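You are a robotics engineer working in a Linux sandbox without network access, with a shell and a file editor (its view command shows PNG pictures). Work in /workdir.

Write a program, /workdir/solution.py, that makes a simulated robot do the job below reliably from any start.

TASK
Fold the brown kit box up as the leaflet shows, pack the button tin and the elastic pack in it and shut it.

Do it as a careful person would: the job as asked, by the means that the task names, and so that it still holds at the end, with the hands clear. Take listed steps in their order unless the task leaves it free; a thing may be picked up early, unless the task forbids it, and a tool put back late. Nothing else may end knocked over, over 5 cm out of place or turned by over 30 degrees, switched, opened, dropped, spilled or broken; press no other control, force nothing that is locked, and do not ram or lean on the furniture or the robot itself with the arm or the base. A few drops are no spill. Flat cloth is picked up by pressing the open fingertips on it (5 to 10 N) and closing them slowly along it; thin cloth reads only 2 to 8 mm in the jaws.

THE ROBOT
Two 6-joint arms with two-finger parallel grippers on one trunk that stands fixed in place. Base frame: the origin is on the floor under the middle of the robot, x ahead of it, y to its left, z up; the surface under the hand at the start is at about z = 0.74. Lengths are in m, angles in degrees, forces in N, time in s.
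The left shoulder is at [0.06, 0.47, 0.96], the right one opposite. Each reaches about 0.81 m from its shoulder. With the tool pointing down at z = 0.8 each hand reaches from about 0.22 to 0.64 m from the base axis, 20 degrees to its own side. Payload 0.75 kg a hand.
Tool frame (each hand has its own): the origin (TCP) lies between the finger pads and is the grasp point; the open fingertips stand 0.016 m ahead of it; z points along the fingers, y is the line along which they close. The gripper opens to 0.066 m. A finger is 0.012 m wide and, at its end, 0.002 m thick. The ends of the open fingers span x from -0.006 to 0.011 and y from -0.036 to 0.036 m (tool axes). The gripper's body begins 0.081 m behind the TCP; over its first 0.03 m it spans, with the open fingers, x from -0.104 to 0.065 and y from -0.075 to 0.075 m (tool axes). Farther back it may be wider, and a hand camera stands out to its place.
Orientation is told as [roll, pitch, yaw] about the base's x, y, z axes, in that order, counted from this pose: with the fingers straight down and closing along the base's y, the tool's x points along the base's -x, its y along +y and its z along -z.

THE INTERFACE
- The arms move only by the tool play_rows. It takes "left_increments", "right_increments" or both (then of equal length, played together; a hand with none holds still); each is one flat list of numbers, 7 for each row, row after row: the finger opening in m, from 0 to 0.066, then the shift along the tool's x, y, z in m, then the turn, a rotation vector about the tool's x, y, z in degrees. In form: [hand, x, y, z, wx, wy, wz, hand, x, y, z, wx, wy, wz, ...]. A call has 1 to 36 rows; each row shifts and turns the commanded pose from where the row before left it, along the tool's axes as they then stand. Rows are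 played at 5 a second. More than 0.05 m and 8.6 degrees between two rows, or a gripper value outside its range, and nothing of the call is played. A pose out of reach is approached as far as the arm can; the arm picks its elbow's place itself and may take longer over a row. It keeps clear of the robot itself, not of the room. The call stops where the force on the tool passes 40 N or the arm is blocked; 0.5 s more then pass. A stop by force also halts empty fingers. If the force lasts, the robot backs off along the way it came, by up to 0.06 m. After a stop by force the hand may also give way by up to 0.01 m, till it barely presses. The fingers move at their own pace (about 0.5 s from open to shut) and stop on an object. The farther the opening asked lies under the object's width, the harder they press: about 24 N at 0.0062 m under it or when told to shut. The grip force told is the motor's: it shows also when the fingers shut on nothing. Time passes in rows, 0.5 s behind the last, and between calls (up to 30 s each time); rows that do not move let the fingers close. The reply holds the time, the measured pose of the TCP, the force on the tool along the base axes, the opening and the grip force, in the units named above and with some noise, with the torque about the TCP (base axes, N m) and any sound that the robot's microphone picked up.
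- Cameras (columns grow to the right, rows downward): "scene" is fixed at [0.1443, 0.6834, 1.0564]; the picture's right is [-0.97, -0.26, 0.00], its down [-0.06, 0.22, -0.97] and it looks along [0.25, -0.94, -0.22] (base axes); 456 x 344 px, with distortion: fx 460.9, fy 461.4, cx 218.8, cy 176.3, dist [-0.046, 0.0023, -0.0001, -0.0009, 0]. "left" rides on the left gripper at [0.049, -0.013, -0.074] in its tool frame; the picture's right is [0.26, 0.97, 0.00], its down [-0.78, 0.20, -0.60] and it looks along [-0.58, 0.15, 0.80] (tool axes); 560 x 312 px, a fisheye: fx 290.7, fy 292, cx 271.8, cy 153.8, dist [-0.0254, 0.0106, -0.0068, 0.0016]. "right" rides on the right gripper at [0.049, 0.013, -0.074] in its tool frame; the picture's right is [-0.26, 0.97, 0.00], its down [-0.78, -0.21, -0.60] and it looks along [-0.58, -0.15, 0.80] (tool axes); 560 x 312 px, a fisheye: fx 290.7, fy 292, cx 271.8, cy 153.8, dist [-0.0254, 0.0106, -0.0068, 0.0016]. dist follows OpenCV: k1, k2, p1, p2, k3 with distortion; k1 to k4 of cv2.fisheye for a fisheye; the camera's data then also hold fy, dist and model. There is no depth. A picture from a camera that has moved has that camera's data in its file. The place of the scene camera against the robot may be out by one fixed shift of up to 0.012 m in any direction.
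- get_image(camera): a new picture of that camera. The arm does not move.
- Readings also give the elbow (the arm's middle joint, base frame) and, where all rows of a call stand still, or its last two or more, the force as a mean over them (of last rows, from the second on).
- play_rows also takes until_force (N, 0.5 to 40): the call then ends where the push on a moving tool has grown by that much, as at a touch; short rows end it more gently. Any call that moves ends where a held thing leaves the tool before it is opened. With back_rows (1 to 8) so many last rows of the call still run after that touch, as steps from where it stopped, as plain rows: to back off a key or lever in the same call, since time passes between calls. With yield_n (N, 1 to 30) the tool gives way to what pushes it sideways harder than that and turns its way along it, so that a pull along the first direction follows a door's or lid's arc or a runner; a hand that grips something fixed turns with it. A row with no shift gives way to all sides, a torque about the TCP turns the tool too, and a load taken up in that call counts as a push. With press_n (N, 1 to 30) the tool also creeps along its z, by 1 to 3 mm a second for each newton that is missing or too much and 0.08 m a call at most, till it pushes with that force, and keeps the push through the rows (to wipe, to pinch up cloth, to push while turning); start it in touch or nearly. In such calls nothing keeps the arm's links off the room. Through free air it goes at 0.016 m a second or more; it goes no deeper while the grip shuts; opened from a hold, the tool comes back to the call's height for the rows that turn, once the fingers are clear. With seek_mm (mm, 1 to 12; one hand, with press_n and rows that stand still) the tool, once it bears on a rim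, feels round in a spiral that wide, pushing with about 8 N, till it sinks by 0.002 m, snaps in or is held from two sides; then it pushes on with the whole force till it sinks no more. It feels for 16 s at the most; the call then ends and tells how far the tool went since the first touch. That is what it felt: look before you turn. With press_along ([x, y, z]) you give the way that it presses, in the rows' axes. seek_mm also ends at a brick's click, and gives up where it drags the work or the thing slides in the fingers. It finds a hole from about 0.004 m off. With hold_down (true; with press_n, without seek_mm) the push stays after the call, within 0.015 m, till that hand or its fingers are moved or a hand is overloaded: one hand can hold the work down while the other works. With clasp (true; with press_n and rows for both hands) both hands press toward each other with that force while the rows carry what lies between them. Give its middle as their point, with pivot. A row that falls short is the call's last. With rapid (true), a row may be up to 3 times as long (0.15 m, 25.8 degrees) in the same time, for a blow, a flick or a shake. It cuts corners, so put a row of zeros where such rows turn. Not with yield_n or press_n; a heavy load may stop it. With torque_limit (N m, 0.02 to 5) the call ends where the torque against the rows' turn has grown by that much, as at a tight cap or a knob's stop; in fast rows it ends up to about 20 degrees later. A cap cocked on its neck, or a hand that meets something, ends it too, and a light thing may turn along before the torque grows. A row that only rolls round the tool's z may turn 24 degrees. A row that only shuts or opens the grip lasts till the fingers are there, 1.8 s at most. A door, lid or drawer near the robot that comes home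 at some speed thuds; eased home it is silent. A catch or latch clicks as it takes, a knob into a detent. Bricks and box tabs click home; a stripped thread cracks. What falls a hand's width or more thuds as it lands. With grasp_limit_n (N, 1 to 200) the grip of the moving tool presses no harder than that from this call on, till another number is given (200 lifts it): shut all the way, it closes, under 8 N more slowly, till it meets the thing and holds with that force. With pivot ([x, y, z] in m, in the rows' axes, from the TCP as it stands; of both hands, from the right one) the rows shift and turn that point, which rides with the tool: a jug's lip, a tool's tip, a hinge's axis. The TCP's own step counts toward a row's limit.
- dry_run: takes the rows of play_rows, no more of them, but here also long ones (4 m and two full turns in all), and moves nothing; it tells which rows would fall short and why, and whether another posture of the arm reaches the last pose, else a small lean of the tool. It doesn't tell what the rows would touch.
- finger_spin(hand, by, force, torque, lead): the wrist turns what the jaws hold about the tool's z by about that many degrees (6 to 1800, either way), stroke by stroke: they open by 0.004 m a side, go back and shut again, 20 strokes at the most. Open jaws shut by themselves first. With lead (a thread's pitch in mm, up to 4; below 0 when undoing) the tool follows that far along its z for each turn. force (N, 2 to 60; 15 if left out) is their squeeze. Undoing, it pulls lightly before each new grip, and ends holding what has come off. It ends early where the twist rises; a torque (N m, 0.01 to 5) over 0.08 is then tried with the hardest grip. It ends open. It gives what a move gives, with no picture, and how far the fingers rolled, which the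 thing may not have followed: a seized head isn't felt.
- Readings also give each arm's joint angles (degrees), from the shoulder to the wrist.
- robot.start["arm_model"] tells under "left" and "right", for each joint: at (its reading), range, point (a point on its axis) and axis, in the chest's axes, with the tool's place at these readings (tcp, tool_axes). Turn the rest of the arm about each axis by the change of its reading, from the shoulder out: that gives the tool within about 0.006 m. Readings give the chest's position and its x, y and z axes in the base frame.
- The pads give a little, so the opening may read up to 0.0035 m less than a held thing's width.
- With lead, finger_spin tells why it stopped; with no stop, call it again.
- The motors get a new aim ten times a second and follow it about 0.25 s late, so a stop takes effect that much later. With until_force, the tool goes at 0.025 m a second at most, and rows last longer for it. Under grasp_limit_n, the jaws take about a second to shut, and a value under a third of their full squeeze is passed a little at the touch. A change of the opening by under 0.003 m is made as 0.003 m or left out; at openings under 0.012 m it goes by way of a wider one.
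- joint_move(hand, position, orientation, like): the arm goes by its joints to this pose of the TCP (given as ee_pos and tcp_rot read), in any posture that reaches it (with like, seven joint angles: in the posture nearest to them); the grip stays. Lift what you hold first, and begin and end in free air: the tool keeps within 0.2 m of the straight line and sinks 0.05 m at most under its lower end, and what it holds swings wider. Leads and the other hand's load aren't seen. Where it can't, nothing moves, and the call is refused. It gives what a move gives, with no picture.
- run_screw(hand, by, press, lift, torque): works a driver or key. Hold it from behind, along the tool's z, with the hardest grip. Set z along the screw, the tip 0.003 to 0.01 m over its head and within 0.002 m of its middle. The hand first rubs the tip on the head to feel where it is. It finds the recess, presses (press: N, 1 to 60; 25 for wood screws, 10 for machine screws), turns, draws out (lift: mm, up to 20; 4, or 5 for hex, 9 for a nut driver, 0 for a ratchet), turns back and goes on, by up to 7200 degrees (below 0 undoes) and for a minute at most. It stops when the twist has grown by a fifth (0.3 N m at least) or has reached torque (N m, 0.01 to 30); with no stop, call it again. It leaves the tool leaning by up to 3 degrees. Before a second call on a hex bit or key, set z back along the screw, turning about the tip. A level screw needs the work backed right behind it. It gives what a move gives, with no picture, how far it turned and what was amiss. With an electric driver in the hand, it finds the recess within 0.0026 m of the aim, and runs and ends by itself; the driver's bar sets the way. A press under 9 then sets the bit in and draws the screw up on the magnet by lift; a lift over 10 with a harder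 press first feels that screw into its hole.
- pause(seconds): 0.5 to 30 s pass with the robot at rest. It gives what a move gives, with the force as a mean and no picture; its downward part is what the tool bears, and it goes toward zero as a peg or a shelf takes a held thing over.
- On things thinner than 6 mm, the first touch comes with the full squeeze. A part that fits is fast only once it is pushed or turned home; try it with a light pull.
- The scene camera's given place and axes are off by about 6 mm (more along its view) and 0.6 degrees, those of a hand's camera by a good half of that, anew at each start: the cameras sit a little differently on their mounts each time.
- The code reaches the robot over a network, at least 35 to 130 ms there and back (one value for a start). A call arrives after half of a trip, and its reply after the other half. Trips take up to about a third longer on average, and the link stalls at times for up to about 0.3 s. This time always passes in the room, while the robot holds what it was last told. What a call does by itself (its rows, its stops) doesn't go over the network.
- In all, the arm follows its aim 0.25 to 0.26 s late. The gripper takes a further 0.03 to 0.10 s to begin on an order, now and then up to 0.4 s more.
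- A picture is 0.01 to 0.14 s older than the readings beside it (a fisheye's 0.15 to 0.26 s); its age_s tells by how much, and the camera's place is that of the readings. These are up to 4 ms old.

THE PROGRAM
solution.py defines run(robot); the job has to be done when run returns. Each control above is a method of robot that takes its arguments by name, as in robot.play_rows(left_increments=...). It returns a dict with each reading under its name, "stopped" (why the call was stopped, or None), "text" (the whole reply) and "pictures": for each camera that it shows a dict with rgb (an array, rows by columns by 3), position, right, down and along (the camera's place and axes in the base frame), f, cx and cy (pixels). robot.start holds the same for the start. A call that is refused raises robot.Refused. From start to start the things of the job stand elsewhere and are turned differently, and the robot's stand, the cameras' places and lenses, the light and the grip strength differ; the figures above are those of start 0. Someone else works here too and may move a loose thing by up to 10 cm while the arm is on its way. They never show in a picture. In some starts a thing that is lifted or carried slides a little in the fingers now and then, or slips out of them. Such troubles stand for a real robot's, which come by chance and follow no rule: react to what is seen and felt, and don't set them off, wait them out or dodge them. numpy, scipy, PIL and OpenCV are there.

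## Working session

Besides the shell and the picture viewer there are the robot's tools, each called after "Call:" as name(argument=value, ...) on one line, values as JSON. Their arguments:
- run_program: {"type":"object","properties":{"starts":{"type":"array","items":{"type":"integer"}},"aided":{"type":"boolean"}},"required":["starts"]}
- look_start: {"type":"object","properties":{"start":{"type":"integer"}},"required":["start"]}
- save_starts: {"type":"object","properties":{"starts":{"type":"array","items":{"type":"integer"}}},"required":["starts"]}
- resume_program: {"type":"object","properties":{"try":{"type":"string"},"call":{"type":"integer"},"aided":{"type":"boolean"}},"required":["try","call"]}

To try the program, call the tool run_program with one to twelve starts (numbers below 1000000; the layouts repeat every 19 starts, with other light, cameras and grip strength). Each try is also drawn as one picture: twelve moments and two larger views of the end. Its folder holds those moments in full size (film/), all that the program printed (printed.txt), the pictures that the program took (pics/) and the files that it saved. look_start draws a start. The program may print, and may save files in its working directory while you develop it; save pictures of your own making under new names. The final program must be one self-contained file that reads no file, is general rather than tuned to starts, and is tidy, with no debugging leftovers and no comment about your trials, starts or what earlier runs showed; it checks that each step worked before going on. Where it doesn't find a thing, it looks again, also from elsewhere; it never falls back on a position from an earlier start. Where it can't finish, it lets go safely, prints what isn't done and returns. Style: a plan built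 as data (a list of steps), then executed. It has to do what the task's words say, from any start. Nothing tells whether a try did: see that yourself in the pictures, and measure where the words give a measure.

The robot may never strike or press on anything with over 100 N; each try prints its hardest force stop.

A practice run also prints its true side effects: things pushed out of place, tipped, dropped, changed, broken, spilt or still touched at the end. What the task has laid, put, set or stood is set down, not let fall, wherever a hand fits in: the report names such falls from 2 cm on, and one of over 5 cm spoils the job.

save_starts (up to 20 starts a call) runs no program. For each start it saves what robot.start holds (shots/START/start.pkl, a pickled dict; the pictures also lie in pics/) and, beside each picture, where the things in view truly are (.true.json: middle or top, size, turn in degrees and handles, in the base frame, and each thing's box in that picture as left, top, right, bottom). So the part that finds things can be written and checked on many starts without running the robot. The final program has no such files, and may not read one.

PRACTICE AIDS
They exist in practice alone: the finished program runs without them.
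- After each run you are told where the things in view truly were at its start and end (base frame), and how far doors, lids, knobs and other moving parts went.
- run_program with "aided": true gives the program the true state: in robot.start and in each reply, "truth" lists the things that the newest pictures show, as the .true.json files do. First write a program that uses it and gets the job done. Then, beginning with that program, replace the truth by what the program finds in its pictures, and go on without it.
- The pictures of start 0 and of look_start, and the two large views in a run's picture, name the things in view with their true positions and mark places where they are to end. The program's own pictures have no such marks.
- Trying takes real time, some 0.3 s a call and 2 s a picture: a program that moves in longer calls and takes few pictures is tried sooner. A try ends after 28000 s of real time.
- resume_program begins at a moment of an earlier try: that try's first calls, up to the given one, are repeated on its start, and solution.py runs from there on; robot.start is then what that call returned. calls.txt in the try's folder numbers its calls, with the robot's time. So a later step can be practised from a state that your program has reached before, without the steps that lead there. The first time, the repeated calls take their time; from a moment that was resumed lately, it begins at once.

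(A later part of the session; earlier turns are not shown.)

Call:
run_program(starts=[209,210,211,212,213,214,215,216,217,218], aided=false)

```text
start 209: the program ran to its end; ended at 866 s after 571 calls; force stops 0; side effects: none; picture: runs/100_start209/film.png
truly, at the start (base frame, m): brown kit box middle [0.327, -0.231, 0.741], turned 178.0 degrees; button tin middle [0.308, 0.124, 0.755], turned -98.0 degrees; brown kit box inside top [0.327, -0.232, 0.743], turned 178.0 degrees; elastic pack middle [0.39, 0.106, 0.755], turned -107.0 degrees; brown kit box front wall middle [0.33, -0.12, 0.741], turned to -0.0 degrees (shut 90.0, open 0.0); brown kit box left side middle [0.448, -0.234, 0.741], turned to 0.0 degrees (shut 90.0, open 0.0); brown kit box wall top middle [0.331, -0.092, 0.741], turned to -0.0 degrees (shut 90.0, open 0.0); brown kit box left front ear middle [0.451, -0.122, 0.741], turned to -0.0 degrees (shut 90.0, open 0.0); brown kit box inner wall middle [0.332, -0.064, 0.741], turned to -0.0 degrees (shut 90.0, open 0.0); brown kit box back wall middle [0.324, -0.342, 0.741], turned to -0.0 degrees (shut 90.0, open 0.0); notions tray middle [0.349, 0.115, 0.746], turned -102.0 degrees; brown kit box right side middle [0.206, -0.227, 0.741], turned to 0.0 degrees (shut 90.0, open 0.0); brown kit box left back ear middle [0.445, -0.345, 0.741], turned to 0.0 degrees (shut 90.0, open 0.0); brown kit box right front ear middle [0.21, -0.115, 0.741], turned to -0.0 degrees (shut 90.0, open 0.0); kit box leaflet middle [0.649, -0.131, 0.873], turned -105.0 degrees; brown kit box right back ear middle [0.203, -0.338, 0.741], turned to 0.0 degrees (shut 90.0, open 0.0)
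truly, at the end (base frame, m): notions tray middle [0.349, 0.115, 0.746], turned -102.0 degrees; brown kit box wall top middle [0.337, -0.026, 0.79], turned to 92.3 degrees (shut 90.0, open 0.0); brown kit box front wall middle [0.337, -0.023, 0.766], turned to 89.4 degrees (shut 90.0, open 0.0); brown kit box lid flap middle [0.338, -0.035, 0.775], turned to 88.2 degrees (shut 90.0, open 0.0); brown kit box back wall middle [0.344, -0.197, 0.766], turned to 87.3 degrees (shut 90.0, open 0.0); brown kit box lid middle [0.341, -0.117, 0.793], turned to 91.1 degrees (shut 90.0, open 0.0); brown kit box right lid wing middle [0.248, -0.117, 0.774], turned to 88.9 degrees (shut 90.0, open 0.0); brown kit box right side middle [0.244, -0.113, 0.766], turned to 90.0 degrees (shut 90.0, open 0.0); brown kit box left side middle [0.437, -0.106, 0.766], turned to 89.7 degrees (shut 90.0, open 0.0); yellow t-shirt middle [0.659, 0.265, 0.776], its own corners (two of the hem, then the upper outer ends) [[0.655, 0.344, 0.745], [0.663, 0.272, 0.745], [0.561, 0.216, 0.745], [0.736, 0.32, 0.745]], the middle of its top edge [0.636, 0.181, 0.749], 21% lying open; kit box leaflet middle [0.652, -0.13, 0.873], turned -105.0 degrees; laundry tray middle [0.65, 0.268, 0.777], turned 180.0 degrees
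truly, parts that move: brown kit box front wall turns from 90 (shut) to 0 (open) degrees: -0 at the start, -0 to 90.5 on the way, 89.4 at the end; brown kit box left side turns from 90 (shut) to 0 (open) degrees: 0 at the start, 0 to 151.9 on the way, 89.7 at the end; brown kit box wall top turns from 90 (shut) to 0 (open) degrees: -0 at the start, -0 to 103.4 on the way, 92.3 at the end; brown kit box left front ear turns from 90 (shut) to 0 (open) degrees: -0 at the start, -48.2 to 147.6 on the way, 89.6 at the end; brown kit box inner wall turns from 90 (shut) to 0 (open) degrees: -0 at the start, -0 to 109.4 on the way, 86.9 at the end; brown kit box back wall turns from 90 (shut) to 0 (open) degrees: -0 at the start, -1.7 to 90.5 on the way, 87.3 at the end; brown kit box right side turns from 90 (shut) to 0 (open) degrees: 0 at the start, 0 to 153.2 on the way, 90 at the end; brown kit box left back ear turns from 90 (shut) to 0 (open) degrees: 0 at the start, -48.2 to 149.4 on the way, 89.4 at the end
The box is folded, packed and shut.

start 210: the program ran to its end; ended at 784 s after 559 calls; force stops 0; side effects: none; picture: runs/100_start210/film.png
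truly, at the start (base frame, m): brown kit box middle [0.375, -0.1, 0.741], turned 174.0 degrees; button tin middle [0.325, 0.238, 0.755], turned -22.0 degrees; brown kit box inside top [0.375, -0.102, 0.743], turned 174.0 degrees; elastic pack middle [0.361, 0.314, 0.755], turned -31.0 degrees; brown kit box right side middle [0.255, -0.087, 0.741], turned to 0.0 degrees (shut 90.0, open 0.0); brown kit box front wall middle [0.387, 0.01, 0.741], turned to -0.0 degrees (shut 90.0, open 0.0); brown kit box right front ear middle [0.267, 0.024, 0.741], turned to -0.0 degrees (shut 90.0, open 0.0); brown kit box wall top middle [0.39, 0.038, 0.741], turned to -0.0 degrees (shut 90.0, open 0.0); brown kit box back wall middle [0.363, -0.211, 0.741], turned to -0.0 degrees (shut 90.0, open 0.0); brown kit box right back ear middle [0.243, -0.198, 0.741], turned to 0.0 degrees (shut 90.0, open 0.0); brown kit box inner wall middle [0.393, 0.065, 0.741], turned to -0.0 degrees (shut 90.0, open 0.0); brown kit box left side middle [0.496, -0.113, 0.741], turned to 0.0 degrees (shut 90.0, open 0.0); notions tray middle [0.343, 0.276, 0.746], turned -26.0 degrees; brown kit box left front ear middle [0.508, -0.001, 0.741], turned to -0.0 degrees (shut 90.0, open 0.0); brown kit box left back ear middle [0.484, -0.223, 0.741], turned to 0.0 degrees (shut 90.0, open 0.0); brown kit box lid middle [0.352, -0.316, 0.741], turned to 0.0 degrees (shut 90.0, open 0.0)
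truly, at the end (base frame, m): brown kit box wall top middle [0.342, -0.027, 0.791], turned to 90.4 degrees (shut 90.0, open 0.0); brown kit box front wall middle [0.342, -0.024, 0.766], turned to 89.4 degrees (shut 90.0, open 0.0); brown kit box lid flap middle [0.342, -0.035, 0.772], turned to 87.4 degrees (shut 90.0, open 0.0); brown kit box back wall middle [0.348, -0.198, 0.766], turned to 87.4 degrees (shut 90.0, open 0.0); notions tray middle [0.343, 0.276, 0.746], turned -26.0 degrees; brown kit box lid middle [0.345, -0.118, 0.791], turned to 92.1 degrees (shut 90.0, open 0.0); brown kit box right side middle [0.249, -0.114, 0.766], turned to 90.2 degrees (shut 90.0, open 0.0); brown kit box left side middle [0.442, -0.107, 0.766], turned to 89.7 degrees (shut 90.0, open 0.0); kit box leaflet middle [0.707, -0.037, 0.873], turned -100.0 degrees
truly, parts that move: brown kit box right side turns from 90 (shut) to 0 (open) degrees: 0 at the start, 0 to 152.8 on the way, 90.2 at the end; brown kit box front wall turns from 90 (shut) to 0 (open) degrees: -0 at the start, -0 to 90.5 on the way, 89.4 at the end; brown kit box right front ear turns from 90 (shut) to 0 (open) degrees: -0 at the start, -50.9 to 150.9 on the way, 89.6 at the end; brown kit box wall top turns from 90 (shut) to 0 (open) degrees: -0 at the start, -0 to 100.1 on the way, 90.4 at the end; brown kit box back wall turns from 90 (shut) to 0 (open) degrees: -0 at the start, -1.8 to 90.5 on the way, 87.4 at the end; brown kit box right back ear turns from 90 (shut) to 0 (open) degrees: 0 at the start, -52.4 to 157.1 on the way, 89.4 at the end; brown kit box inner wall turns from 90 (shut) to 0 (open) degrees: -0 at the start, -0 to 110.1 on the way, 88.7 at the end; brown kit box left side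 turns from 90 (shut) to 0 (open) degrees: 0 at the start, 0 to 151.3 on the way, 89.7 at the end
The box is folded, packed and shut.

start 211: the program ran to its end; ended at 820 s after 575 calls; force stops 0; side effects: none; picture: runs/100_start211/film.png
truly, at the start (base frame, m): brown kit box middle [0.324, -0.17, 0.741], turned 152.0 degrees; button tin middle [0.396, 0.163, 0.755], turned 100.0 degrees; brown kit box inside top [0.324, -0.172, 0.743], turned 152.0 degrees; elastic pack middle [0.312, 0.154, 0.755], turned 91.0 degrees; brown kit box left side middle [0.432, -0.226, 0.741], turned to 0.0 degrees (shut 90.0, open 0.0); brown kit box left back ear middle [0.38, -0.324, 0.741], turned to 0.0 degrees (shut 90.0, open 0.0); brown kit box left front ear middle [0.484, -0.127, 0.741], turned to -0.0 degrees (shut 90.0, open 0.0); brown kit box back wall middle [0.273, -0.269, 0.741], turned to -0.0 degrees (shut 90.0, open 0.0); brown kit box left lid wing middle [0.321, -0.417, 0.741], turned to 0.0 degrees (shut 90.0, open 0.0); notions tray middle [0.354, 0.159, 0.746], turned 96.0 degrees; brown kit box right front ear middle [0.269, -0.015, 0.741], turned to -0.0 degrees (shut 90.0, open 0.0); brown kit box front wall middle [0.376, -0.072, 0.741], turned to -0.0 degrees (shut 90.0, open 0.0); kit box leaflet middle [0.703, -0.139, 0.873], turned -106.0 degrees; brown kit box wall top middle [0.389, -0.047, 0.741], turned to -0.0 degrees (shut 90.0, open 0.0); brown kit box lid middle [0.224, -0.363, 0.741], turned to -0.0 degrees (shut 90.0, open 0.0); brown kit box inner wall middle [0.402, -0.023, 0.741], turned to -0.0 degrees (shut 90.0, open 0.0)
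truly, at the end (base frame, m): notions tray middle [0.354, 0.159, 0.746], turned 96.0 degrees; brown kit box wall top middle [0.338, -0.018, 0.79], turned to 90.7 degrees (shut 90.0, open 0.0); brown kit box front wall middle [0.338, -0.015, 0.766], turned to 89.4 degrees (shut 90.0, open 0.0); brown kit box lid flap middle [0.338, -0.026, 0.771], turned to 87.4 degrees (shut 90.0, open 0.0); brown kit box back wall middle [0.345, -0.189, 0.766], turned to 87.4 degrees (shut 90.0, open 0.0); brown kit box lid middle [0.342, -0.109, 0.791], turned to 92.2 degrees (shut 90.0, open 0.0); brown kit box right lid wing middle [0.249, -0.109, 0.772], turned to 88.5 degrees (shut 90.0, open 0.0); brown kit box right side middle [0.245, -0.106, 0.766], turned to 89.7 degrees (shut 90.0, open 0.0); brown kit box left side middle [0.438, -0.097, 0.766], turned to 89.7 degrees (shut 90.0, open 0.0); kit box leaflet middle [0.703, -0.139, 0.873], turned -106.0 degrees
truly, parts that move: brown kit box left side turns from 90 (shut) to 0 (open) degrees: 0 at the start, 0 to 149.7 on the way, 89.7 at the end; brown kit box left back ear turns from 90 (shut) to 0 (open) degrees: 0 at the start, -39.8 to 150 on the way, 89.4 at the end; brown kit box left front ear turns from 90 (shut) to 0 (open) degrees: -0 at the start, -39.9 to 145.7 on the way, 89.6 at the end; brown kit box back wall turns from 90 (shut) to 0 (open) degrees: -0 at the start, -1.6 to 90.6 on the way, 87.4 at the end; brown kit box left lid wing turns from 90 (shut) to 0 (open) degrees: 0 at the start, 0 to 145.8 on the way, 87.8 at the end; brown kit box right front ear turns from 90 (shut) to 0 (open) degrees: -0 at the start, -39.9 to 150.6 on the way, 89.6 at the end; brown kit box front wall turns from 90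 (shut) to 0 (open) degrees: -0 at the start, -0 to 90.5 on the way, 89.4 at the end; brown kit box wall top turns from 90 (shut) to 0 (open) degrees: -0 at the start, -0 to 100.5 on the way, 90.7 at the end
The box is folded, packed and shut.

start 212: the program ran to its end; ended at 820 s after 559 calls; force stops 0; side effects: none; picture: runs/100_start212/film.png
truly, at the start (base frame, m): brown kit box middle [0.449, -0.103, 0.741], turned -180.0 degrees; button tin middle [0.456, 0.234, 0.755], turned 40.0 degrees; brown kit box inside top [0.449, -0.104, 0.743], turned -180.0 degrees; elastic pack middle [0.407, 0.302, 0.755], turned 31.0 degrees; brown kit box right side middle [0.328, -0.103, 0.741], turned to 0.0 degrees (shut 90.0, open 0.0); brown kit box right back ear middle [0.328, -0.214, 0.741], turned to 0.0 degrees (shut 90.0, open 0.0); brown kit box right front ear middle [0.328, 0.01, 0.741], turned to -0.0 degrees (shut 90.0, open 0.0); brown kit box back wall middle [0.449, -0.214, 0.741], turned to -0.0 degrees (shut 90.0, open 0.0); brown kit box front wall middle [0.449, 0.009, 0.741], turned to -0.0 degrees (shut 90.0, open 0.0); brown kit box wall top middle [0.449, 0.036, 0.741], turned to -0.0 degrees (shut 90.0, open 0.0); notions tray middle [0.432, 0.268, 0.746], turned 36.0 degrees; brown kit box inner wall middle [0.449, 0.064, 0.741], turned to -0.0 degrees (shut 90.0, open 0.0); brown kit box right lid wing middle [0.338, -0.323, 0.741], turned to 0.0 degrees (shut 90.0, open 0.0); brown kit box left side middle [0.57, -0.103, 0.741], turned to 0.0 degrees (shut 90.0, open 0.0); brown kit box lid middle [0.449, -0.32, 0.741], turned to 0.0 degrees (shut 90.0, open 0.0); brown kit box left back ear middle [0.57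, -0.213, 0.741], turned to 0.0 degrees (shut 90.0, open 0.0)
truly, at the end (base frame, m): brown kit box wall top middle [0.336, -0.026, 0.791], turned to 90.5 degrees (shut 90.0, open 0.0); brown kit box front wall middle [0.336, -0.023, 0.766], turned to 89.4 degrees (shut 90.0, open 0.0); brown kit box lid flap middle [0.337, -0.034, 0.774], turned to 88.0 degrees (shut 90.0, open 0.0); brown kit box back wall middle [0.346, -0.197, 0.766], turned to 87.3 degrees (shut 90.0, open 0.0); notions tray middle [0.432, 0.268, 0.746], turned 36.0 degrees; brown kit box lid middle [0.341, -0.117, 0.792], turned to 91.4 degrees (shut 90.0, open 0.0); brown kit box right side middle [0.245, -0.115, 0.766], turned to 89.9 degrees (shut 90.0, open 0.0); brown kit box left side middle [0.438, -0.104, 0.766], turned to 89.6 degrees (shut 90.0, open 0.0)
truly, parts that move: brown kit box right side turns from 90 (shut) to 0 (open) degrees: 0 at the start, 0 to 152.3 on the way, 89.9 at the end; brown kit box right back ear turns from 90 (shut) to 0 (open) degrees: 0 at the start, -50.8 to 155.5 on the way, 89.4 at the end; brown kit box right front ear turns from 90 (shut) to 0 (open) degrees: -0 at the start, -46.7 to 146.1 on the way, 89.6 at the end; brown kit box back wall turns from 90 (shut) to 0 (open) degrees: -0 at the start, -1.7 to 90.5 on the way, 87.3 at the end; brown kit box front wall turns from 90 (shut) to 0 (open) degrees: -0 at the start, -0 to 90.5 on the way, 89.4 at the end; brown kit box wall top turns from 90 (shut) to 0 (open) degrees: -0 at the start, -0 to 101.9 on the way, 90.5 at the end; brown kit box inner wall turns from 90 (shut) to 0 (open) degrees: -0 at the start, -0 to 109.8 on the way, 88.6 at the end; brown kit box right lid wing turns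 from 90 (shut) to 0 (open) degrees: 0 at the start, 0 to 148.7 on the way, 88.5 at the end
The box is folded, packed and shut.

start 213: the program ran to its end; ended at 780 s after 566 calls; force stops 0; side effects: none; picture: runs/100_start213/film.png
truly, at the start (base frame, m): brown kit box middle [0.335, -0.146, 0.741], turned 152.0 degrees; button tin middle [0.428, 0.227, 0.755], turned -164.0 degrees; brown kit box inside top [0.334, -0.147, 0.743], turned 152.0 degrees; elastic pack middle [0.446, 0.145, 0.755], turned -173.0 degrees; brown kit box left side middle [0.442, -0.203, 0.741], turned to 0.0 degrees (shut 90.0, open 0.0); brown kit box front wall middle [0.387, -0.048, 0.741], turned to -0.0 degrees (shut 90.0, open 0.0); brown kit box left front ear middle [0.495, -0.103, 0.741], turned to -0.0 degrees (shut 90.0, open 0.0); brown kit box wall top middle [0.4, -0.023, 0.741], turned to -0.0 degrees (shut 90.0, open 0.0); brown kit box inner wall middle [0.413, 0.001, 0.741], turned to -0.0 degrees (shut 90.0, open 0.0); brown kit box back wall middle [0.283, -0.244, 0.741], turned to -0.0 degrees (shut 90.0, open 0.0); brown kit box left back ear middle [0.39, -0.3, 0.741], turned to 0.0 degrees (shut 90.0, open 0.0); brown kit box right side middle [0.228, -0.089, 0.741], turned to 0.0 degrees (shut 90.0, open 0.0); brown kit box right front ear middle [0.281, 0.01, 0.741], turned to -0.0 degrees (shut 90.0, open 0.0); brown kit box right back ear middle [0.176, -0.187, 0.741], turned to 0.0 degrees (shut 90.0, open 0.0); kit box leaflet middle [0.698, -0.17, 0.873], turned -97.0 degrees; brown kit box lid middle [0.233, -0.338, 0.741], turned to -0.0 degrees (shut 90.0, open 0.0)
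truly, at the end (base frame, m): brown kit box wall top middle [0.338, -0.025, 0.79], turned to 92.3 degrees (shut 90.0, open 0.0); brown kit box front wall middle [0.338, -0.022, 0.766], turned to 89.4 degrees (shut 90.0, open 0.0); brown kit box lid flap middle [0.338, -0.034, 0.771], turned to 87.2 degrees (shut 90.0, open 0.0); brown kit box inner wall middle [0.338, -0.029, 0.766], turned to 86.8 degrees (shut 90.0, open 0.0); notions tray middle [0.437, 0.186, 0.746], turned -168.0 degrees; brown kit box back wall middle [0.346, -0.196, 0.766], turned to 87.4 degrees (shut 90.0, open 0.0); brown kit box lid middle [0.342, -0.116, 0.791], turned to 92.4 degrees (shut 90.0, open 0.0); brown kit box right lid wing middle [0.25, -0.117, 0.772], turned to 89.9 degrees (shut 90.0, open 0.0); brown kit box right side middle [0.246, -0.113, 0.766], turned to 90.2 degrees (shut 90.0, open 0.0); brown kit box left side middle [0.438, -0.104, 0.766], turned to 89.7 degrees (shut 90.0, open 0.0); kit box leaflet middle [0.698, -0.17, 0.873], turned -97.0 degrees
truly, parts that move: brown kit box left side turns from 90 (shut) to 0 (open) degrees: 0 at the start, 0 to 147.3 on the way, 89.7 at the end; brown kit box front wall turns from 90 (shut) to 0 (open) degrees: -0 at the start, -0 to 90.6 on the way, 89.4 at the end; brown kit box left front ear turns from 90 (shut) to 0 (open) degrees: -0 at the start, -30.3 to 146.5 on the way, 89.6 at the end; brown kit box wall top turns from 90 (shut) to 0 (open) degrees: -0 at the start, -0 to 100.8 on the way, 92.3 at the end; brown kit box inner wall turns from 90 (shut) to 0 (open) degrees: -0 at the start, -0 to 109.6 on the way, 86.8 at the end; brown kit box back wall turns from 90 (shut) to 0 (open) degrees: -0 at the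 start, -1.7 to 90.5 on the way, 87.4 at the end; brown kit box left back ear turns from 90 (shut) to 0 (open) degrees: 0 at the start, -30.2 to 151.3 on the way, 89.4 at the end; brown kit box right side turns from 90 (shut) to 0 (open) degrees: 0 at the start, 0 to 152.8 on the way, 90.2 at the end
The box is folded, packed and shut.

start 214: the program ran to its end; ended at 818 s after 552 calls; force stops 0; side effects: none; picture: runs/100_start214/film.png
truly, at the start (base frame, m): brown kit box middle [0.326, -0.056, 0.741], turned 172.0 degrees; button tin middle [0.445, 0.222, 0.755], turned 11.0 degrees; brown kit box inside top [0.326, -0.058, 0.743], turned 172.0 degrees; elastic pack middle [0.435, 0.305, 0.755], turned 2.0 degrees; notions tray middle [0.44, 0.263, 0.746], turned 7.0 degrees; brown kit box inner wall middle [0.35, 0.109, 0.741], turned to -0.0 degrees (shut 90.0, open 0.0); brown kit box wall top middle [0.346, 0.082, 0.741], turned to -0.0 degrees (shut 90.0, open 0.0); brown kit box front wall middle [0.342, 0.054, 0.741], turned to -0.0 degrees (shut 90.0, open 0.0); brown kit box right side middle [0.206, -0.038, 0.741], turned to 0.0 degrees (shut 90.0, open 0.0); brown kit box back wall middle [0.309, -0.166, 0.741], turned to -0.0 degrees (shut 90.0, open 0.0); brown kit box right back ear middle [0.19, -0.148, 0.741], turned to 0.0 degrees (shut 90.0, open 0.0); brown kit box left front ear middle [0.462, 0.037, 0.741], turned to -0.0 degrees (shut 90.0, open 0.0); brown kit box right front ear middle [0.223, 0.073, 0.741], turned to -0.0 degrees (shut 90.0, open 0.0); brown kit box left side middle [0.446, -0.074, 0.741], turned to 0.0 degrees (shut 90.0, open 0.0); brown kit box left back ear middle [0.429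, -0.183, 0.741], turned to 0.0 degrees (shut 90.0, open 0.0); brown kit box lid middle [0.294, -0.271, 0.741], turned to -0.0 degrees (shut 90.0, open 0.0)
truly, at the end (base frame, m): brown kit box wall top middle [0.346, -0.03, 0.79], turned to 93.5 degrees (shut 90.0, open 0.0); brown kit box front wall middle [0.346, -0.027, 0.766], turned to 89.4 degrees (shut 90.0, open 0.0); brown kit box inner wall middle [0.346, -0.034, 0.766], turned to 85.7 degrees (shut 90.0, open 0.0); brown kit box lid flap middle [0.346, -0.039, 0.768], turned to 86.4 degrees (shut 90.0, open 0.0); brown kit box back wall middle [0.349, -0.201, 0.766], turned to 87.5 degrees (shut 90.0, open 0.0); notions tray middle [0.44, 0.263, 0.746], turned 7.0 degrees; brown kit box lid middle [0.348, -0.121, 0.789], turned to 93.3 degrees (shut 90.0, open 0.0); brown kit box right lid wing middle [0.255, -0.12, 0.77], turned to 89.4 degrees (shut 90.0, open 0.0); brown kit box right side middle [0.251, -0.116, 0.766], turned to 90.3 degrees (shut 90.0, open 0.0); brown kit box left side middle [0.444, -0.112, 0.766], turned to 90.1 degrees (shut 90.0, open 0.0); kit box leaflet middle [0.75, -0.019, 0.873], turned -91.0 degrees
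truly, parts that move: brown kit box inner wall turns from 90 (shut) to 0 (open) degrees: -0 at the start, -0 to 109.5 on the way, 85.7 at the end; brown kit box wall top turns from 90 (shut) to 0 (open) degrees: -0 at the start, -0 to 100.2 on the way, 93.5 at the end; brown kit box front wall turns from 90 (shut) to 0 (open) degrees: -0 at the start, -0 to 90.5 on the way, 89.4 at the end; brown kit box right side turns from 90 (shut) to 0 (open) degrees: 0 at the start, 0 to 153.6 on the way, 90.3 at the end; brown kit box back wall turns from 90 (shut) to 0 (open) degrees: -0 at the start, -1.7 to 90.5 on the way, 87.5 at the end; brown kit box right back ear turns from 90 (shut) to 0 (open) degrees: 0 at the start, -55.1 to 153.5 on the way, 89.4 at the end; brown kit box left front ear turns from 90 (shut) to 0 (open) degrees: -0 at the start, -54.2 to 148.4 on the way, 89.6 at the end; brown kit box right front ear turns from 90 (shut) to 0 (open) degrees: -0 at the start, -55.1 to 149.4 on the way, 89.6 at the end
The box is folded, packed and shut.

start 215: the program ran to its end; ended at 799 s after 559 calls; force stops 0; side effects: none; picture: runs/100_start215/film.png
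truly, at the start (base frame, m): brown kit box middle [0.377, -0.12, 0.741], turned 161.0 degrees; button tin middle [0.428, 0.218, 0.755], turned 29.0 degrees; brown kit box inside top [0.377, -0.122, 0.743], turned 161.0 degrees; elastic pack middle [0.393, 0.294, 0.755], turned 20.0 degrees; brown kit box right side middle [0.262, -0.082, 0.741], turned to 0.0 degrees (shut 90.0, open 0.0); brown kit box back wall middle [0.342, -0.226, 0.741], turned to -0.0 degrees (shut 90.0, open 0.0); brown kit box right back ear middle [0.227, -0.187, 0.741], turned to 0.0 degrees (shut 90.0, open 0.0); brown kit box front wall middle [0.412, -0.015, 0.741], turned to -0.0 degrees (shut 90.0, open 0.0); brown kit box right front ear middle [0.298, 0.025, 0.741], turned to -0.0 degrees (shut 90.0, open 0.0); notions tray middle [0.411, 0.256, 0.746], turned 25.0 degrees; brown kit box left side middle [0.492, -0.159, 0.741], turned to 0.0 degrees (shut 90.0, open 0.0); brown kit box wall top middle [0.421, 0.011, 0.741], turned to -0.0 degrees (shut 90.0, open 0.0); brown kit box left back ear middle [0.457, -0.264, 0.741], turned to 0.0 degrees (shut 90.0, open 0.0); brown kit box lid middle [0.308, -0.326, 0.741], turned to -0.0 degrees (shut 90.0, open 0.0); brown kit box inner wall middle [0.43, 0.037, 0.741], turned to -0.0 degrees (shut 90.0, open 0.0); brown kit box right lid wing middle [0.202, -0.294, 0.741], turned to 0.0 degrees (shut 90.0, open 0.0)
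truly, at the end (base frame, m): brown kit box wall top middle [0.331, -0.02, 0.79], turned to 91.6 degrees (shut 90.0, open 0.0); brown kit box front wall middle [0.33, -0.016, 0.766], turned to 89.4 degrees (shut 90.0, open 0.0); brown kit box lid flap middle [0.331, -0.028, 0.773], turned to 87.7 degrees (shut 90.0, open 0.0); brown kit box back wall middle [0.34, -0.191, 0.766], turned to 87.3 degrees (shut 90.0, open 0.0); notions tray middle [0.411, 0.256, 0.746], turned 25.0 degrees; brown kit box lid middle [0.336, -0.11, 0.792], turned to 91.8 degrees (shut 90.0, open 0.0); brown kit box left lid wing middle [0.428, -0.102, 0.773], turned to 88.3 degrees (shut 90.0, open 0.0); brown kit box right side middle [0.239, -0.108, 0.766], turned to 90.2 degrees (shut 90.0, open 0.0); brown kit box left side middle [0.432, -0.098, 0.766], turned to 89.9 degrees (shut 90.0, open 0.0)
truly, parts that move: brown kit box right side turns from 90 (shut) to 0 (open) degrees: 0 at the start, 0 to 152.6 on the way, 90.2 at the end; brown kit box back wall turns from 90 (shut) to 0 (open) degrees: -0 at the start, -1.7 to 90.5 on the way, 87.3 at the end; brown kit box right back ear turns from 90 (shut) to 0 (open) degrees: 0 at the start, -51.8 to 154.1 on the way, 89.4 at the end; brown kit box front wall turns from 90 (shut) to 0 (open) degrees: -0 at the start, -0 to 90.5 on the way, 89.4 at the end; brown kit box right front ear turns from 90 (shut) to 0 (open) degrees: -0 at the start, -49.5 to 150.3 on the way, 89.6 at the end; brown kit box left side turns from 90 (shut) to 0 (open) degrees: 0 at the start, 0 to 153.4 on the way, 89.9 at the end; brown kit box wall top turns from 90 (shut) to 0 (open) degrees: -0 at the start, -0 to 101.4 on the way, 91.6 at the end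; brown kit box left back ear turns from 90 (shut) to 0 (open) degrees: 0 at the start, -53.7 to 149.2 on the way, 89.4 at the end
The box is folded, packed and shut.

start 216: the program ran to its end; ended at 810 s after 555 calls; force stops 0; side effects: none; picture: runs/100_start216/film.png
truly, at the start (base frame, m): brown kit box middle [0.387, -0.194, 0.741], turned -154.0 degrees; button tin middle [0.429, 0.219, 0.755], turned 173.0 degrees; brown kit box inside top [0.388, -0.196, 0.743], turned -154.0 degrees; elastic pack middle [0.413, 0.136, 0.755], turned 164.0 degrees; brown kit box back wall middle [0.435, -0.295, 0.741], turned to -0.0 degrees (shut 90.0, open 0.0); brown kit box right side middle [0.278, -0.247, 0.741], turned to 0.0 degrees (shut 90.0, open 0.0); brown kit box right back ear middle [0.326, -0.347, 0.741], turned to 0.0 degrees (shut 90.0, open 0.0); brown kit box left side middle [0.496, -0.142, 0.741], turned to 0.0 degrees (shut 90.0, open 0.0); brown kit box front wall middle [0.339, -0.094, 0.741], turned to -0.0 degrees (shut 90.0, open 0.0); brown kit box left back ear middle [0.544, -0.242, 0.741], turned to 0.0 degrees (shut 90.0, open 0.0); brown kit box wall top middle [0.327, -0.069, 0.741], turned to -0.0 degrees (shut 90.0, open 0.0); brown kit box right front ear middle [0.229, -0.145, 0.741], turned to -0.0 degrees (shut 90.0, open 0.0); brown kit box lid middle [0.481, -0.39, 0.741], turned to 0.0 degrees (shut 90.0, open 0.0); brown kit box left front ear middle [0.447, -0.041, 0.741], turned to -0.0 degrees (shut 90.0, open 0.0); brown kit box inner wall middle [0.315, -0.044, 0.741], turned to -0.0 degrees (shut 90.0, open 0.0); brown kit box right lid wing middle [0.382, -0.441, 0.741], turned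 to 0.0 degrees (shut 90.0, open 0.0)
truly, at the end (base frame, m): brown kit box wall top middle [0.34, -0.027, 0.79], turned to 93.2 degrees (shut 90.0, open 0.0); brown kit box front wall middle [0.34, -0.024, 0.766], turned to 89.4 degrees (shut 90.0, open 0.0); brown kit box lid flap middle [0.34, -0.035, 0.773], turned to 87.7 degrees (shut 90.0, open 0.0); notions tray middle [0.421, 0.178, 0.746], turned 169.0 degrees; brown kit box back wall middle [0.346, -0.198, 0.766], turned to 87.3 degrees (shut 90.0, open 0.0); brown kit box lid middle [0.343, -0.118, 0.792], turned to 91.7 degrees (shut 90.0, open 0.0); brown kit box right lid wing middle [0.251, -0.117, 0.773], turned to 88.9 degrees (shut 90.0, open 0.0); brown kit box right side middle [0.246, -0.114, 0.766], turned to 89.8 degrees (shut 90.0, open 0.0); brown kit box left side middle [0.439, -0.107, 0.766], turned to 89.7 degrees (shut 90.0, open 0.0)
truly, parts that move: brown kit box back wall turns from 90 (shut) to 0 (open) degrees: -0 at the start, -1.7 to 90.5 on the way, 87.3 at the end; brown kit box right side turns from 90 (shut) to 0 (open) degrees: 0 at the start, 0 to 152.2 on the way, 89.8 at the end; brown kit box right back ear turns from 90 (shut) to 0 (open) degrees: 0 at the start, -50.3 to 156.1 on the way, 89.4 at the end; brown kit box left side turns from 90 (shut) to 0 (open) degrees: 0 at the start, 0 to 150.1 on the way, 89.7 at the end; brown kit box front wall turns from 90 (shut) to 0 (open) degrees: -0 at the start, -0 to 90.5 on the way, 89.4 at the end; brown kit box left back ear turns from 90 (shut) to 0 (open) degrees: 0 at the start, -41.4 to 150.3 on the way, 89.4 at the end; brown kit box wall top turns from 90 (shut) to 0 (open) degrees: -0 at the start,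 -0 to 103.1 on the way, 93.2 at the end; brown kit box right front ear turns from 90 (shut) to 0 (open) degrees: -0 at the start, -47.6 to 146.4 on the way, 89.6 at the end
The box is folded, packed and shut.

start 217: the program ran to its end; ended at 873 s after 606 calls; force stops 0; side effects: none; picture: runs/100_start217/film.png
truly, at the start (base frame, m): brown kit box middle [0.327, -0.126, 0.741], turned -172.0 degrees; button tin middle [0.38, 0.261, 0.755], turned 176.0 degrees; brown kit box inside top [0.327, -0.128, 0.743], turned -172.0 degrees; elastic pack middle [0.368, 0.178, 0.755], turned 167.0 degrees; notions tray middle [0.374, 0.22, 0.746], turned 172.0 degrees; brown kit box back wall middle [0.341, -0.236, 0.741], turned to -0.0 degrees (shut 90.0, open 0.0); brown kit box left back ear middle [0.461, -0.219, 0.741], turned to 0.0 degrees (shut 90.0, open 0.0); brown kit box left side middle [0.447, -0.11, 0.741], turned to 0.0 degrees (shut 90.0, open 0.0); brown kit box lid middle [0.356, -0.341, 0.741], turned to 0.0 degrees (shut 90.0, open 0.0); brown kit box right back ear middle [0.221, -0.252, 0.741], turned to 0.0 degrees (shut 90.0, open 0.0); brown kit box right side middle [0.206, -0.142, 0.741], turned to 0.0 degrees (shut 90.0, open 0.0); brown kit box front wall middle [0.312, -0.016, 0.741], turned to -0.0 degrees (shut 90.0, open 0.0); brown kit box left lid wing middle [0.466, -0.33, 0.741], turned to 0.0 degrees (shut 90.0, open 0.0); yellow t-shirt middle [0.659, 0.365, 0.776], its own corners (two of the hem, then the upper outer ends) [[0.655, 0.444, 0.745], [0.663, 0.372, 0.745], [0.561, 0.316, 0.745], [0.736, 0.42, 0.745]], the middle of its top edge [0.636, 0.281, 0.749], 21% lying open; brown kit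 box left front ear middle [0.431, 0.002, 0.741], turned to -0.0 degrees (shut 90.0, open 0.0); laundry tray middle [0.65, 0.368, 0.777], turned 180.0 degrees
truly, at the end (base frame, m): brown kit box wall top middle [0.337, -0.032, 0.79], turned to 91.6 degrees (shut 90.0, open 0.0); brown kit box front wall middle [0.337, -0.029, 0.766], turned to 89.4 degrees (shut 90.0, open 0.0); brown kit box lid flap middle [0.337, -0.04, 0.77], turned to 87.0 degrees (shut 90.0, open 0.0); brown kit box inner wall middle [0.337, -0.036, 0.766], turned to 87.5 degrees (shut 90.0, open 0.0); notions tray middle [0.374, 0.22, 0.746], turned 172.0 degrees; brown kit box back wall middle [0.343, -0.203, 0.766], turned to 87.4 degrees (shut 90.0, open 0.0); brown kit box lid middle [0.34, -0.122, 0.79], turned to 92.6 degrees (shut 90.0, open 0.0); brown kit box right lid wing middle [0.248, -0.122, 0.771], turned to 90.1 degrees (shut 90.0, open 0.0); brown kit box right side middle [0.243, -0.119, 0.766], turned to 89.9 degrees (shut 90.0, open 0.0); brown kit box left side middle [0.436, -0.112, 0.766], turned to 89.6 degrees (shut 90.0, open 0.0); kit box leaflet middle [0.668, -0.045, 0.873], turned -109.0 degrees
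truly, parts that move: brown kit box back wall turns from 90 (shut) to 0 (open) degrees: -0 at the start, -1.8 to 90.5 on the way, 87.4 at the end; brown kit box left back ear turns from 90 (shut) to 0 (open) degrees: 0 at the start, -39.1 to 151.9 on the way, 89.4 at the end; brown kit box left side turns from 90 (shut) to 0 (open) degrees: 0 at the start, 0 to 149.5 on the way, 89.6 at the end; brown kit box lid turns from 90 (shut) to 0 (open) degrees: 0 at the start, -10.8 to 92.6 on the way, 92.6 at the end; brown kit box right back ear turns from 90 (shut) to 0 (open) degrees: 0 at the start, -50.2 to 155.9 on the way, 89.4 at the end; brown kit box right side turns from 90 (shut) to 0 (open) degrees: 0 at the start, 0 to 152.2 on the way, 89.9 at the end; brown kit box front wall turns from 90 (shut) to 0 (open) degrees: -0 at the start, -0 to 90.5 on the way, 89.4 at the end; brown kit box left lid wing turns from 90 (shut) to 0 (open) degrees: 0 at the start, 0 to 147.4 on the way, 88 at the end
fold the far wing in: the wing has sprung back
The box is folded, packed and shut.

start 218: the program ran to its end; ended at 768 s after 563 calls; force stops 0; side effects: none; picture: runs/100_start218/film.png
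truly, at the start (base frame, m): brown kit box middle [0.407, -0.173, 0.741], turned 179.0 degrees; button tin middle [0.495, 0.213, 0.755], turned 105.0 degrees; brown kit box inside top [0.407, -0.175, 0.743], turned 179.0 degrees; elastic pack middle [0.412, 0.198, 0.755], turned 96.0 degrees; brown kit box inner wall middle [0.41, -0.006, 0.741], turned to -0.0 degrees (shut 90.0, open 0.0); notions tray middle [0.453, 0.206, 0.746], turned 101.0 degrees; brown kit box right side middle [0.286, -0.17, 0.741], turned to 0.0 degrees (shut 90.0, open 0.0); brown kit box wall top middle [0.41, -0.034, 0.741], turned to -0.0 degrees (shut 90.0, open 0.0); brown kit box right front ear middle [0.288, -0.058, 0.741], turned to -0.0 degrees (shut 90.0, open 0.0); brown kit box front wall middle [0.409, -0.062, 0.741], turned to -0.0 degrees (shut 90.0, open 0.0); brown kit box right back ear middle [0.284, -0.281, 0.741], turned to 0.0 degrees (shut 90.0, open 0.0); brown kit box back wall middle [0.404, -0.284, 0.741], turned to -0.0 degrees (shut 90.0, open 0.0); brown kit box left side middle [0.528, -0.175, 0.741], turned to 0.0 degrees (shut 90.0, open 0.0); brown kit box left front ear middle [0.53, -0.063, 0.741], turned to -0.0 degrees (shut 90.0, open 0.0); brown kit box left back ear middle [0.525, -0.286, 0.741], turned to 0.0 degrees (shut 90.0, open 0.0); brown kit box right lid wing middle [0.291, -0.391, 0.741], turned to 0.0 degrees (shut 90.0, open 0.0)
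truly, at the end (base frame, m): brown kit box wall top middle [0.339, -0.032, 0.79], turned to 91.6 degrees (shut 90.0, open 0.0); brown kit box front wall middle [0.339, -0.029, 0.766], turned to 89.4 degrees (shut 90.0, open 0.0); brown kit box inner wall middle [0.339, -0.036, 0.766], turned to 87.5 degrees (shut 90.0, open 0.0); brown kit box lid flap middle [0.339, -0.04, 0.769], turned to 86.8 degrees (shut 90.0, open 0.0); brown kit box back wall middle [0.346, -0.203, 0.766], turned to 87.4 degrees (shut 90.0, open 0.0); notions tray middle [0.453, 0.206, 0.746], turned 101.0 degrees; brown kit box lid middle [0.343, -0.123, 0.79], turned to 92.9 degrees (shut 90.0, open 0.0); brown kit box right lid wing middle [0.25, -0.123, 0.771], turned to 89.0 degrees (shut 90.0, open 0.0); brown kit box right side middle [0.246, -0.119, 0.766], turned to 90.4 degrees (shut 90.0, open 0.0); brown kit box left side middle [0.439, -0.112, 0.766], turned to 90.3 degrees (shut 90.0, open 0.0)
truly, parts that move: brown kit box inner wall turns from 90 (shut) to 0 (open) degrees: -0 at the start, -0 to 109.9 on the way, 87.5 at the end; brown kit box right side turns from 90 (shut) to 0 (open) degrees: 0 at the start, 0 to 154.1 on the way, 90.4 at the end; brown kit box wall top turns from 90 (shut) to 0 (open) degrees: -0 at the start, -0 to 101.6 on the way, 91.6 at the end; brown kit box right front ear turns from 90 (shut) to 0 (open) degrees: -0 at the start, -54.9 to 150.5 on the way, 89.6 at the end; brown kit box front wall turns from 90 (shut) to 0 (open) degrees: -0 at the start, -0 to 90.5 on the way, 89.4 at the end; brown kit box right back ear turns from 90 (shut) to 0 (open) degrees: 0 at the start, -56.8 to 153.9 on the way, 89.5 at the end; brown kit box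 back wall turns from 90 (shut) to 0 (open) degrees: -0 at the start, -1.8 to 90.5 on the way, 87.4 at the end; brown kit box left side turns from 90 (shut) to 0 (open) degrees: 0 at the start, 0 to 155.1 on the way, 90.3 at the end
The box is folded, packed and shut.
```

```bash
cd /workdir && cp solution.py dev/solution_100.py && ls runs/100_start209 runs/100_start209/film
```

```text
runs/100_start209:
calls.txt
film
film.png
pics
printed.txt
solution.py

runs/100_start209/film:
00_0s.png
01_25s.png
02_66s.png
03_97s.png
04_162s.png
05_203s.png
06_286s.png
07_358s.png
08_497s.png
09_615s.png
10_802s.png
11_866s.png
```

View /workdir/runs/100_start209/film.png

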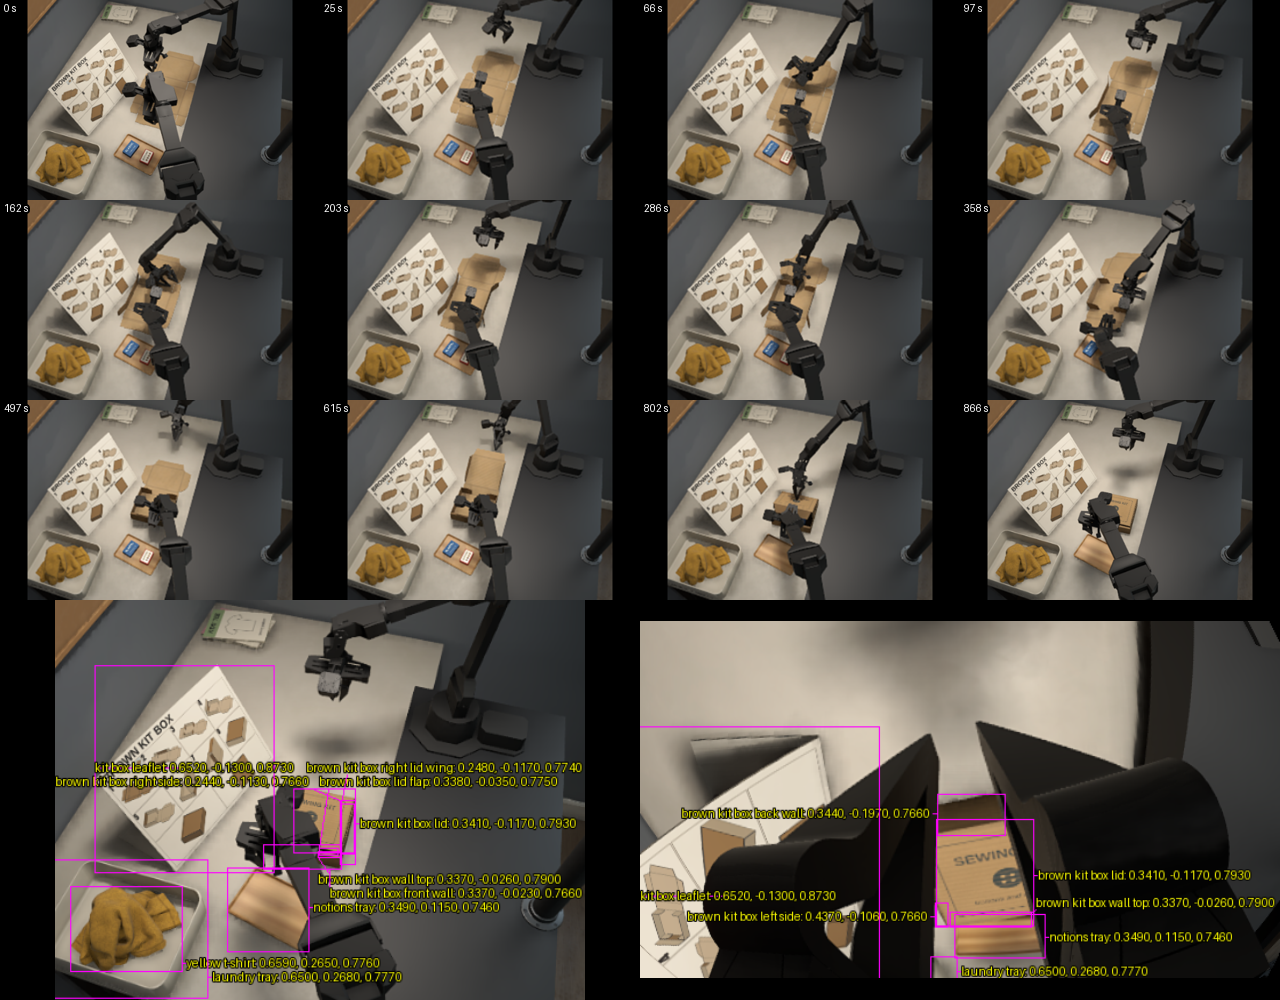

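```bash
cd /workdir && ls runs/100_start210/pics | grep png | tail -22; tail -5 runs/100_start210/calls.txt | cut -c1-150
```

```text
187_right.png
206_right.png
221_left.png
239_left.png
258_left.png
301_left.png
371_left.png
387_right.png
425_right.png
443_right.png
460_right.png
474_right.png
480_left.png
484_left.png
488_left.png
507_left.png
511_left.png
515_left.png
519_left.png
538_left.png
547_right.png
594_left.png
555 780.2 s play_rows
556 780.3 s dry_run
557 782.5 s play_rows
558 782.6 s dry_run
559 784.2 s play_rows
```

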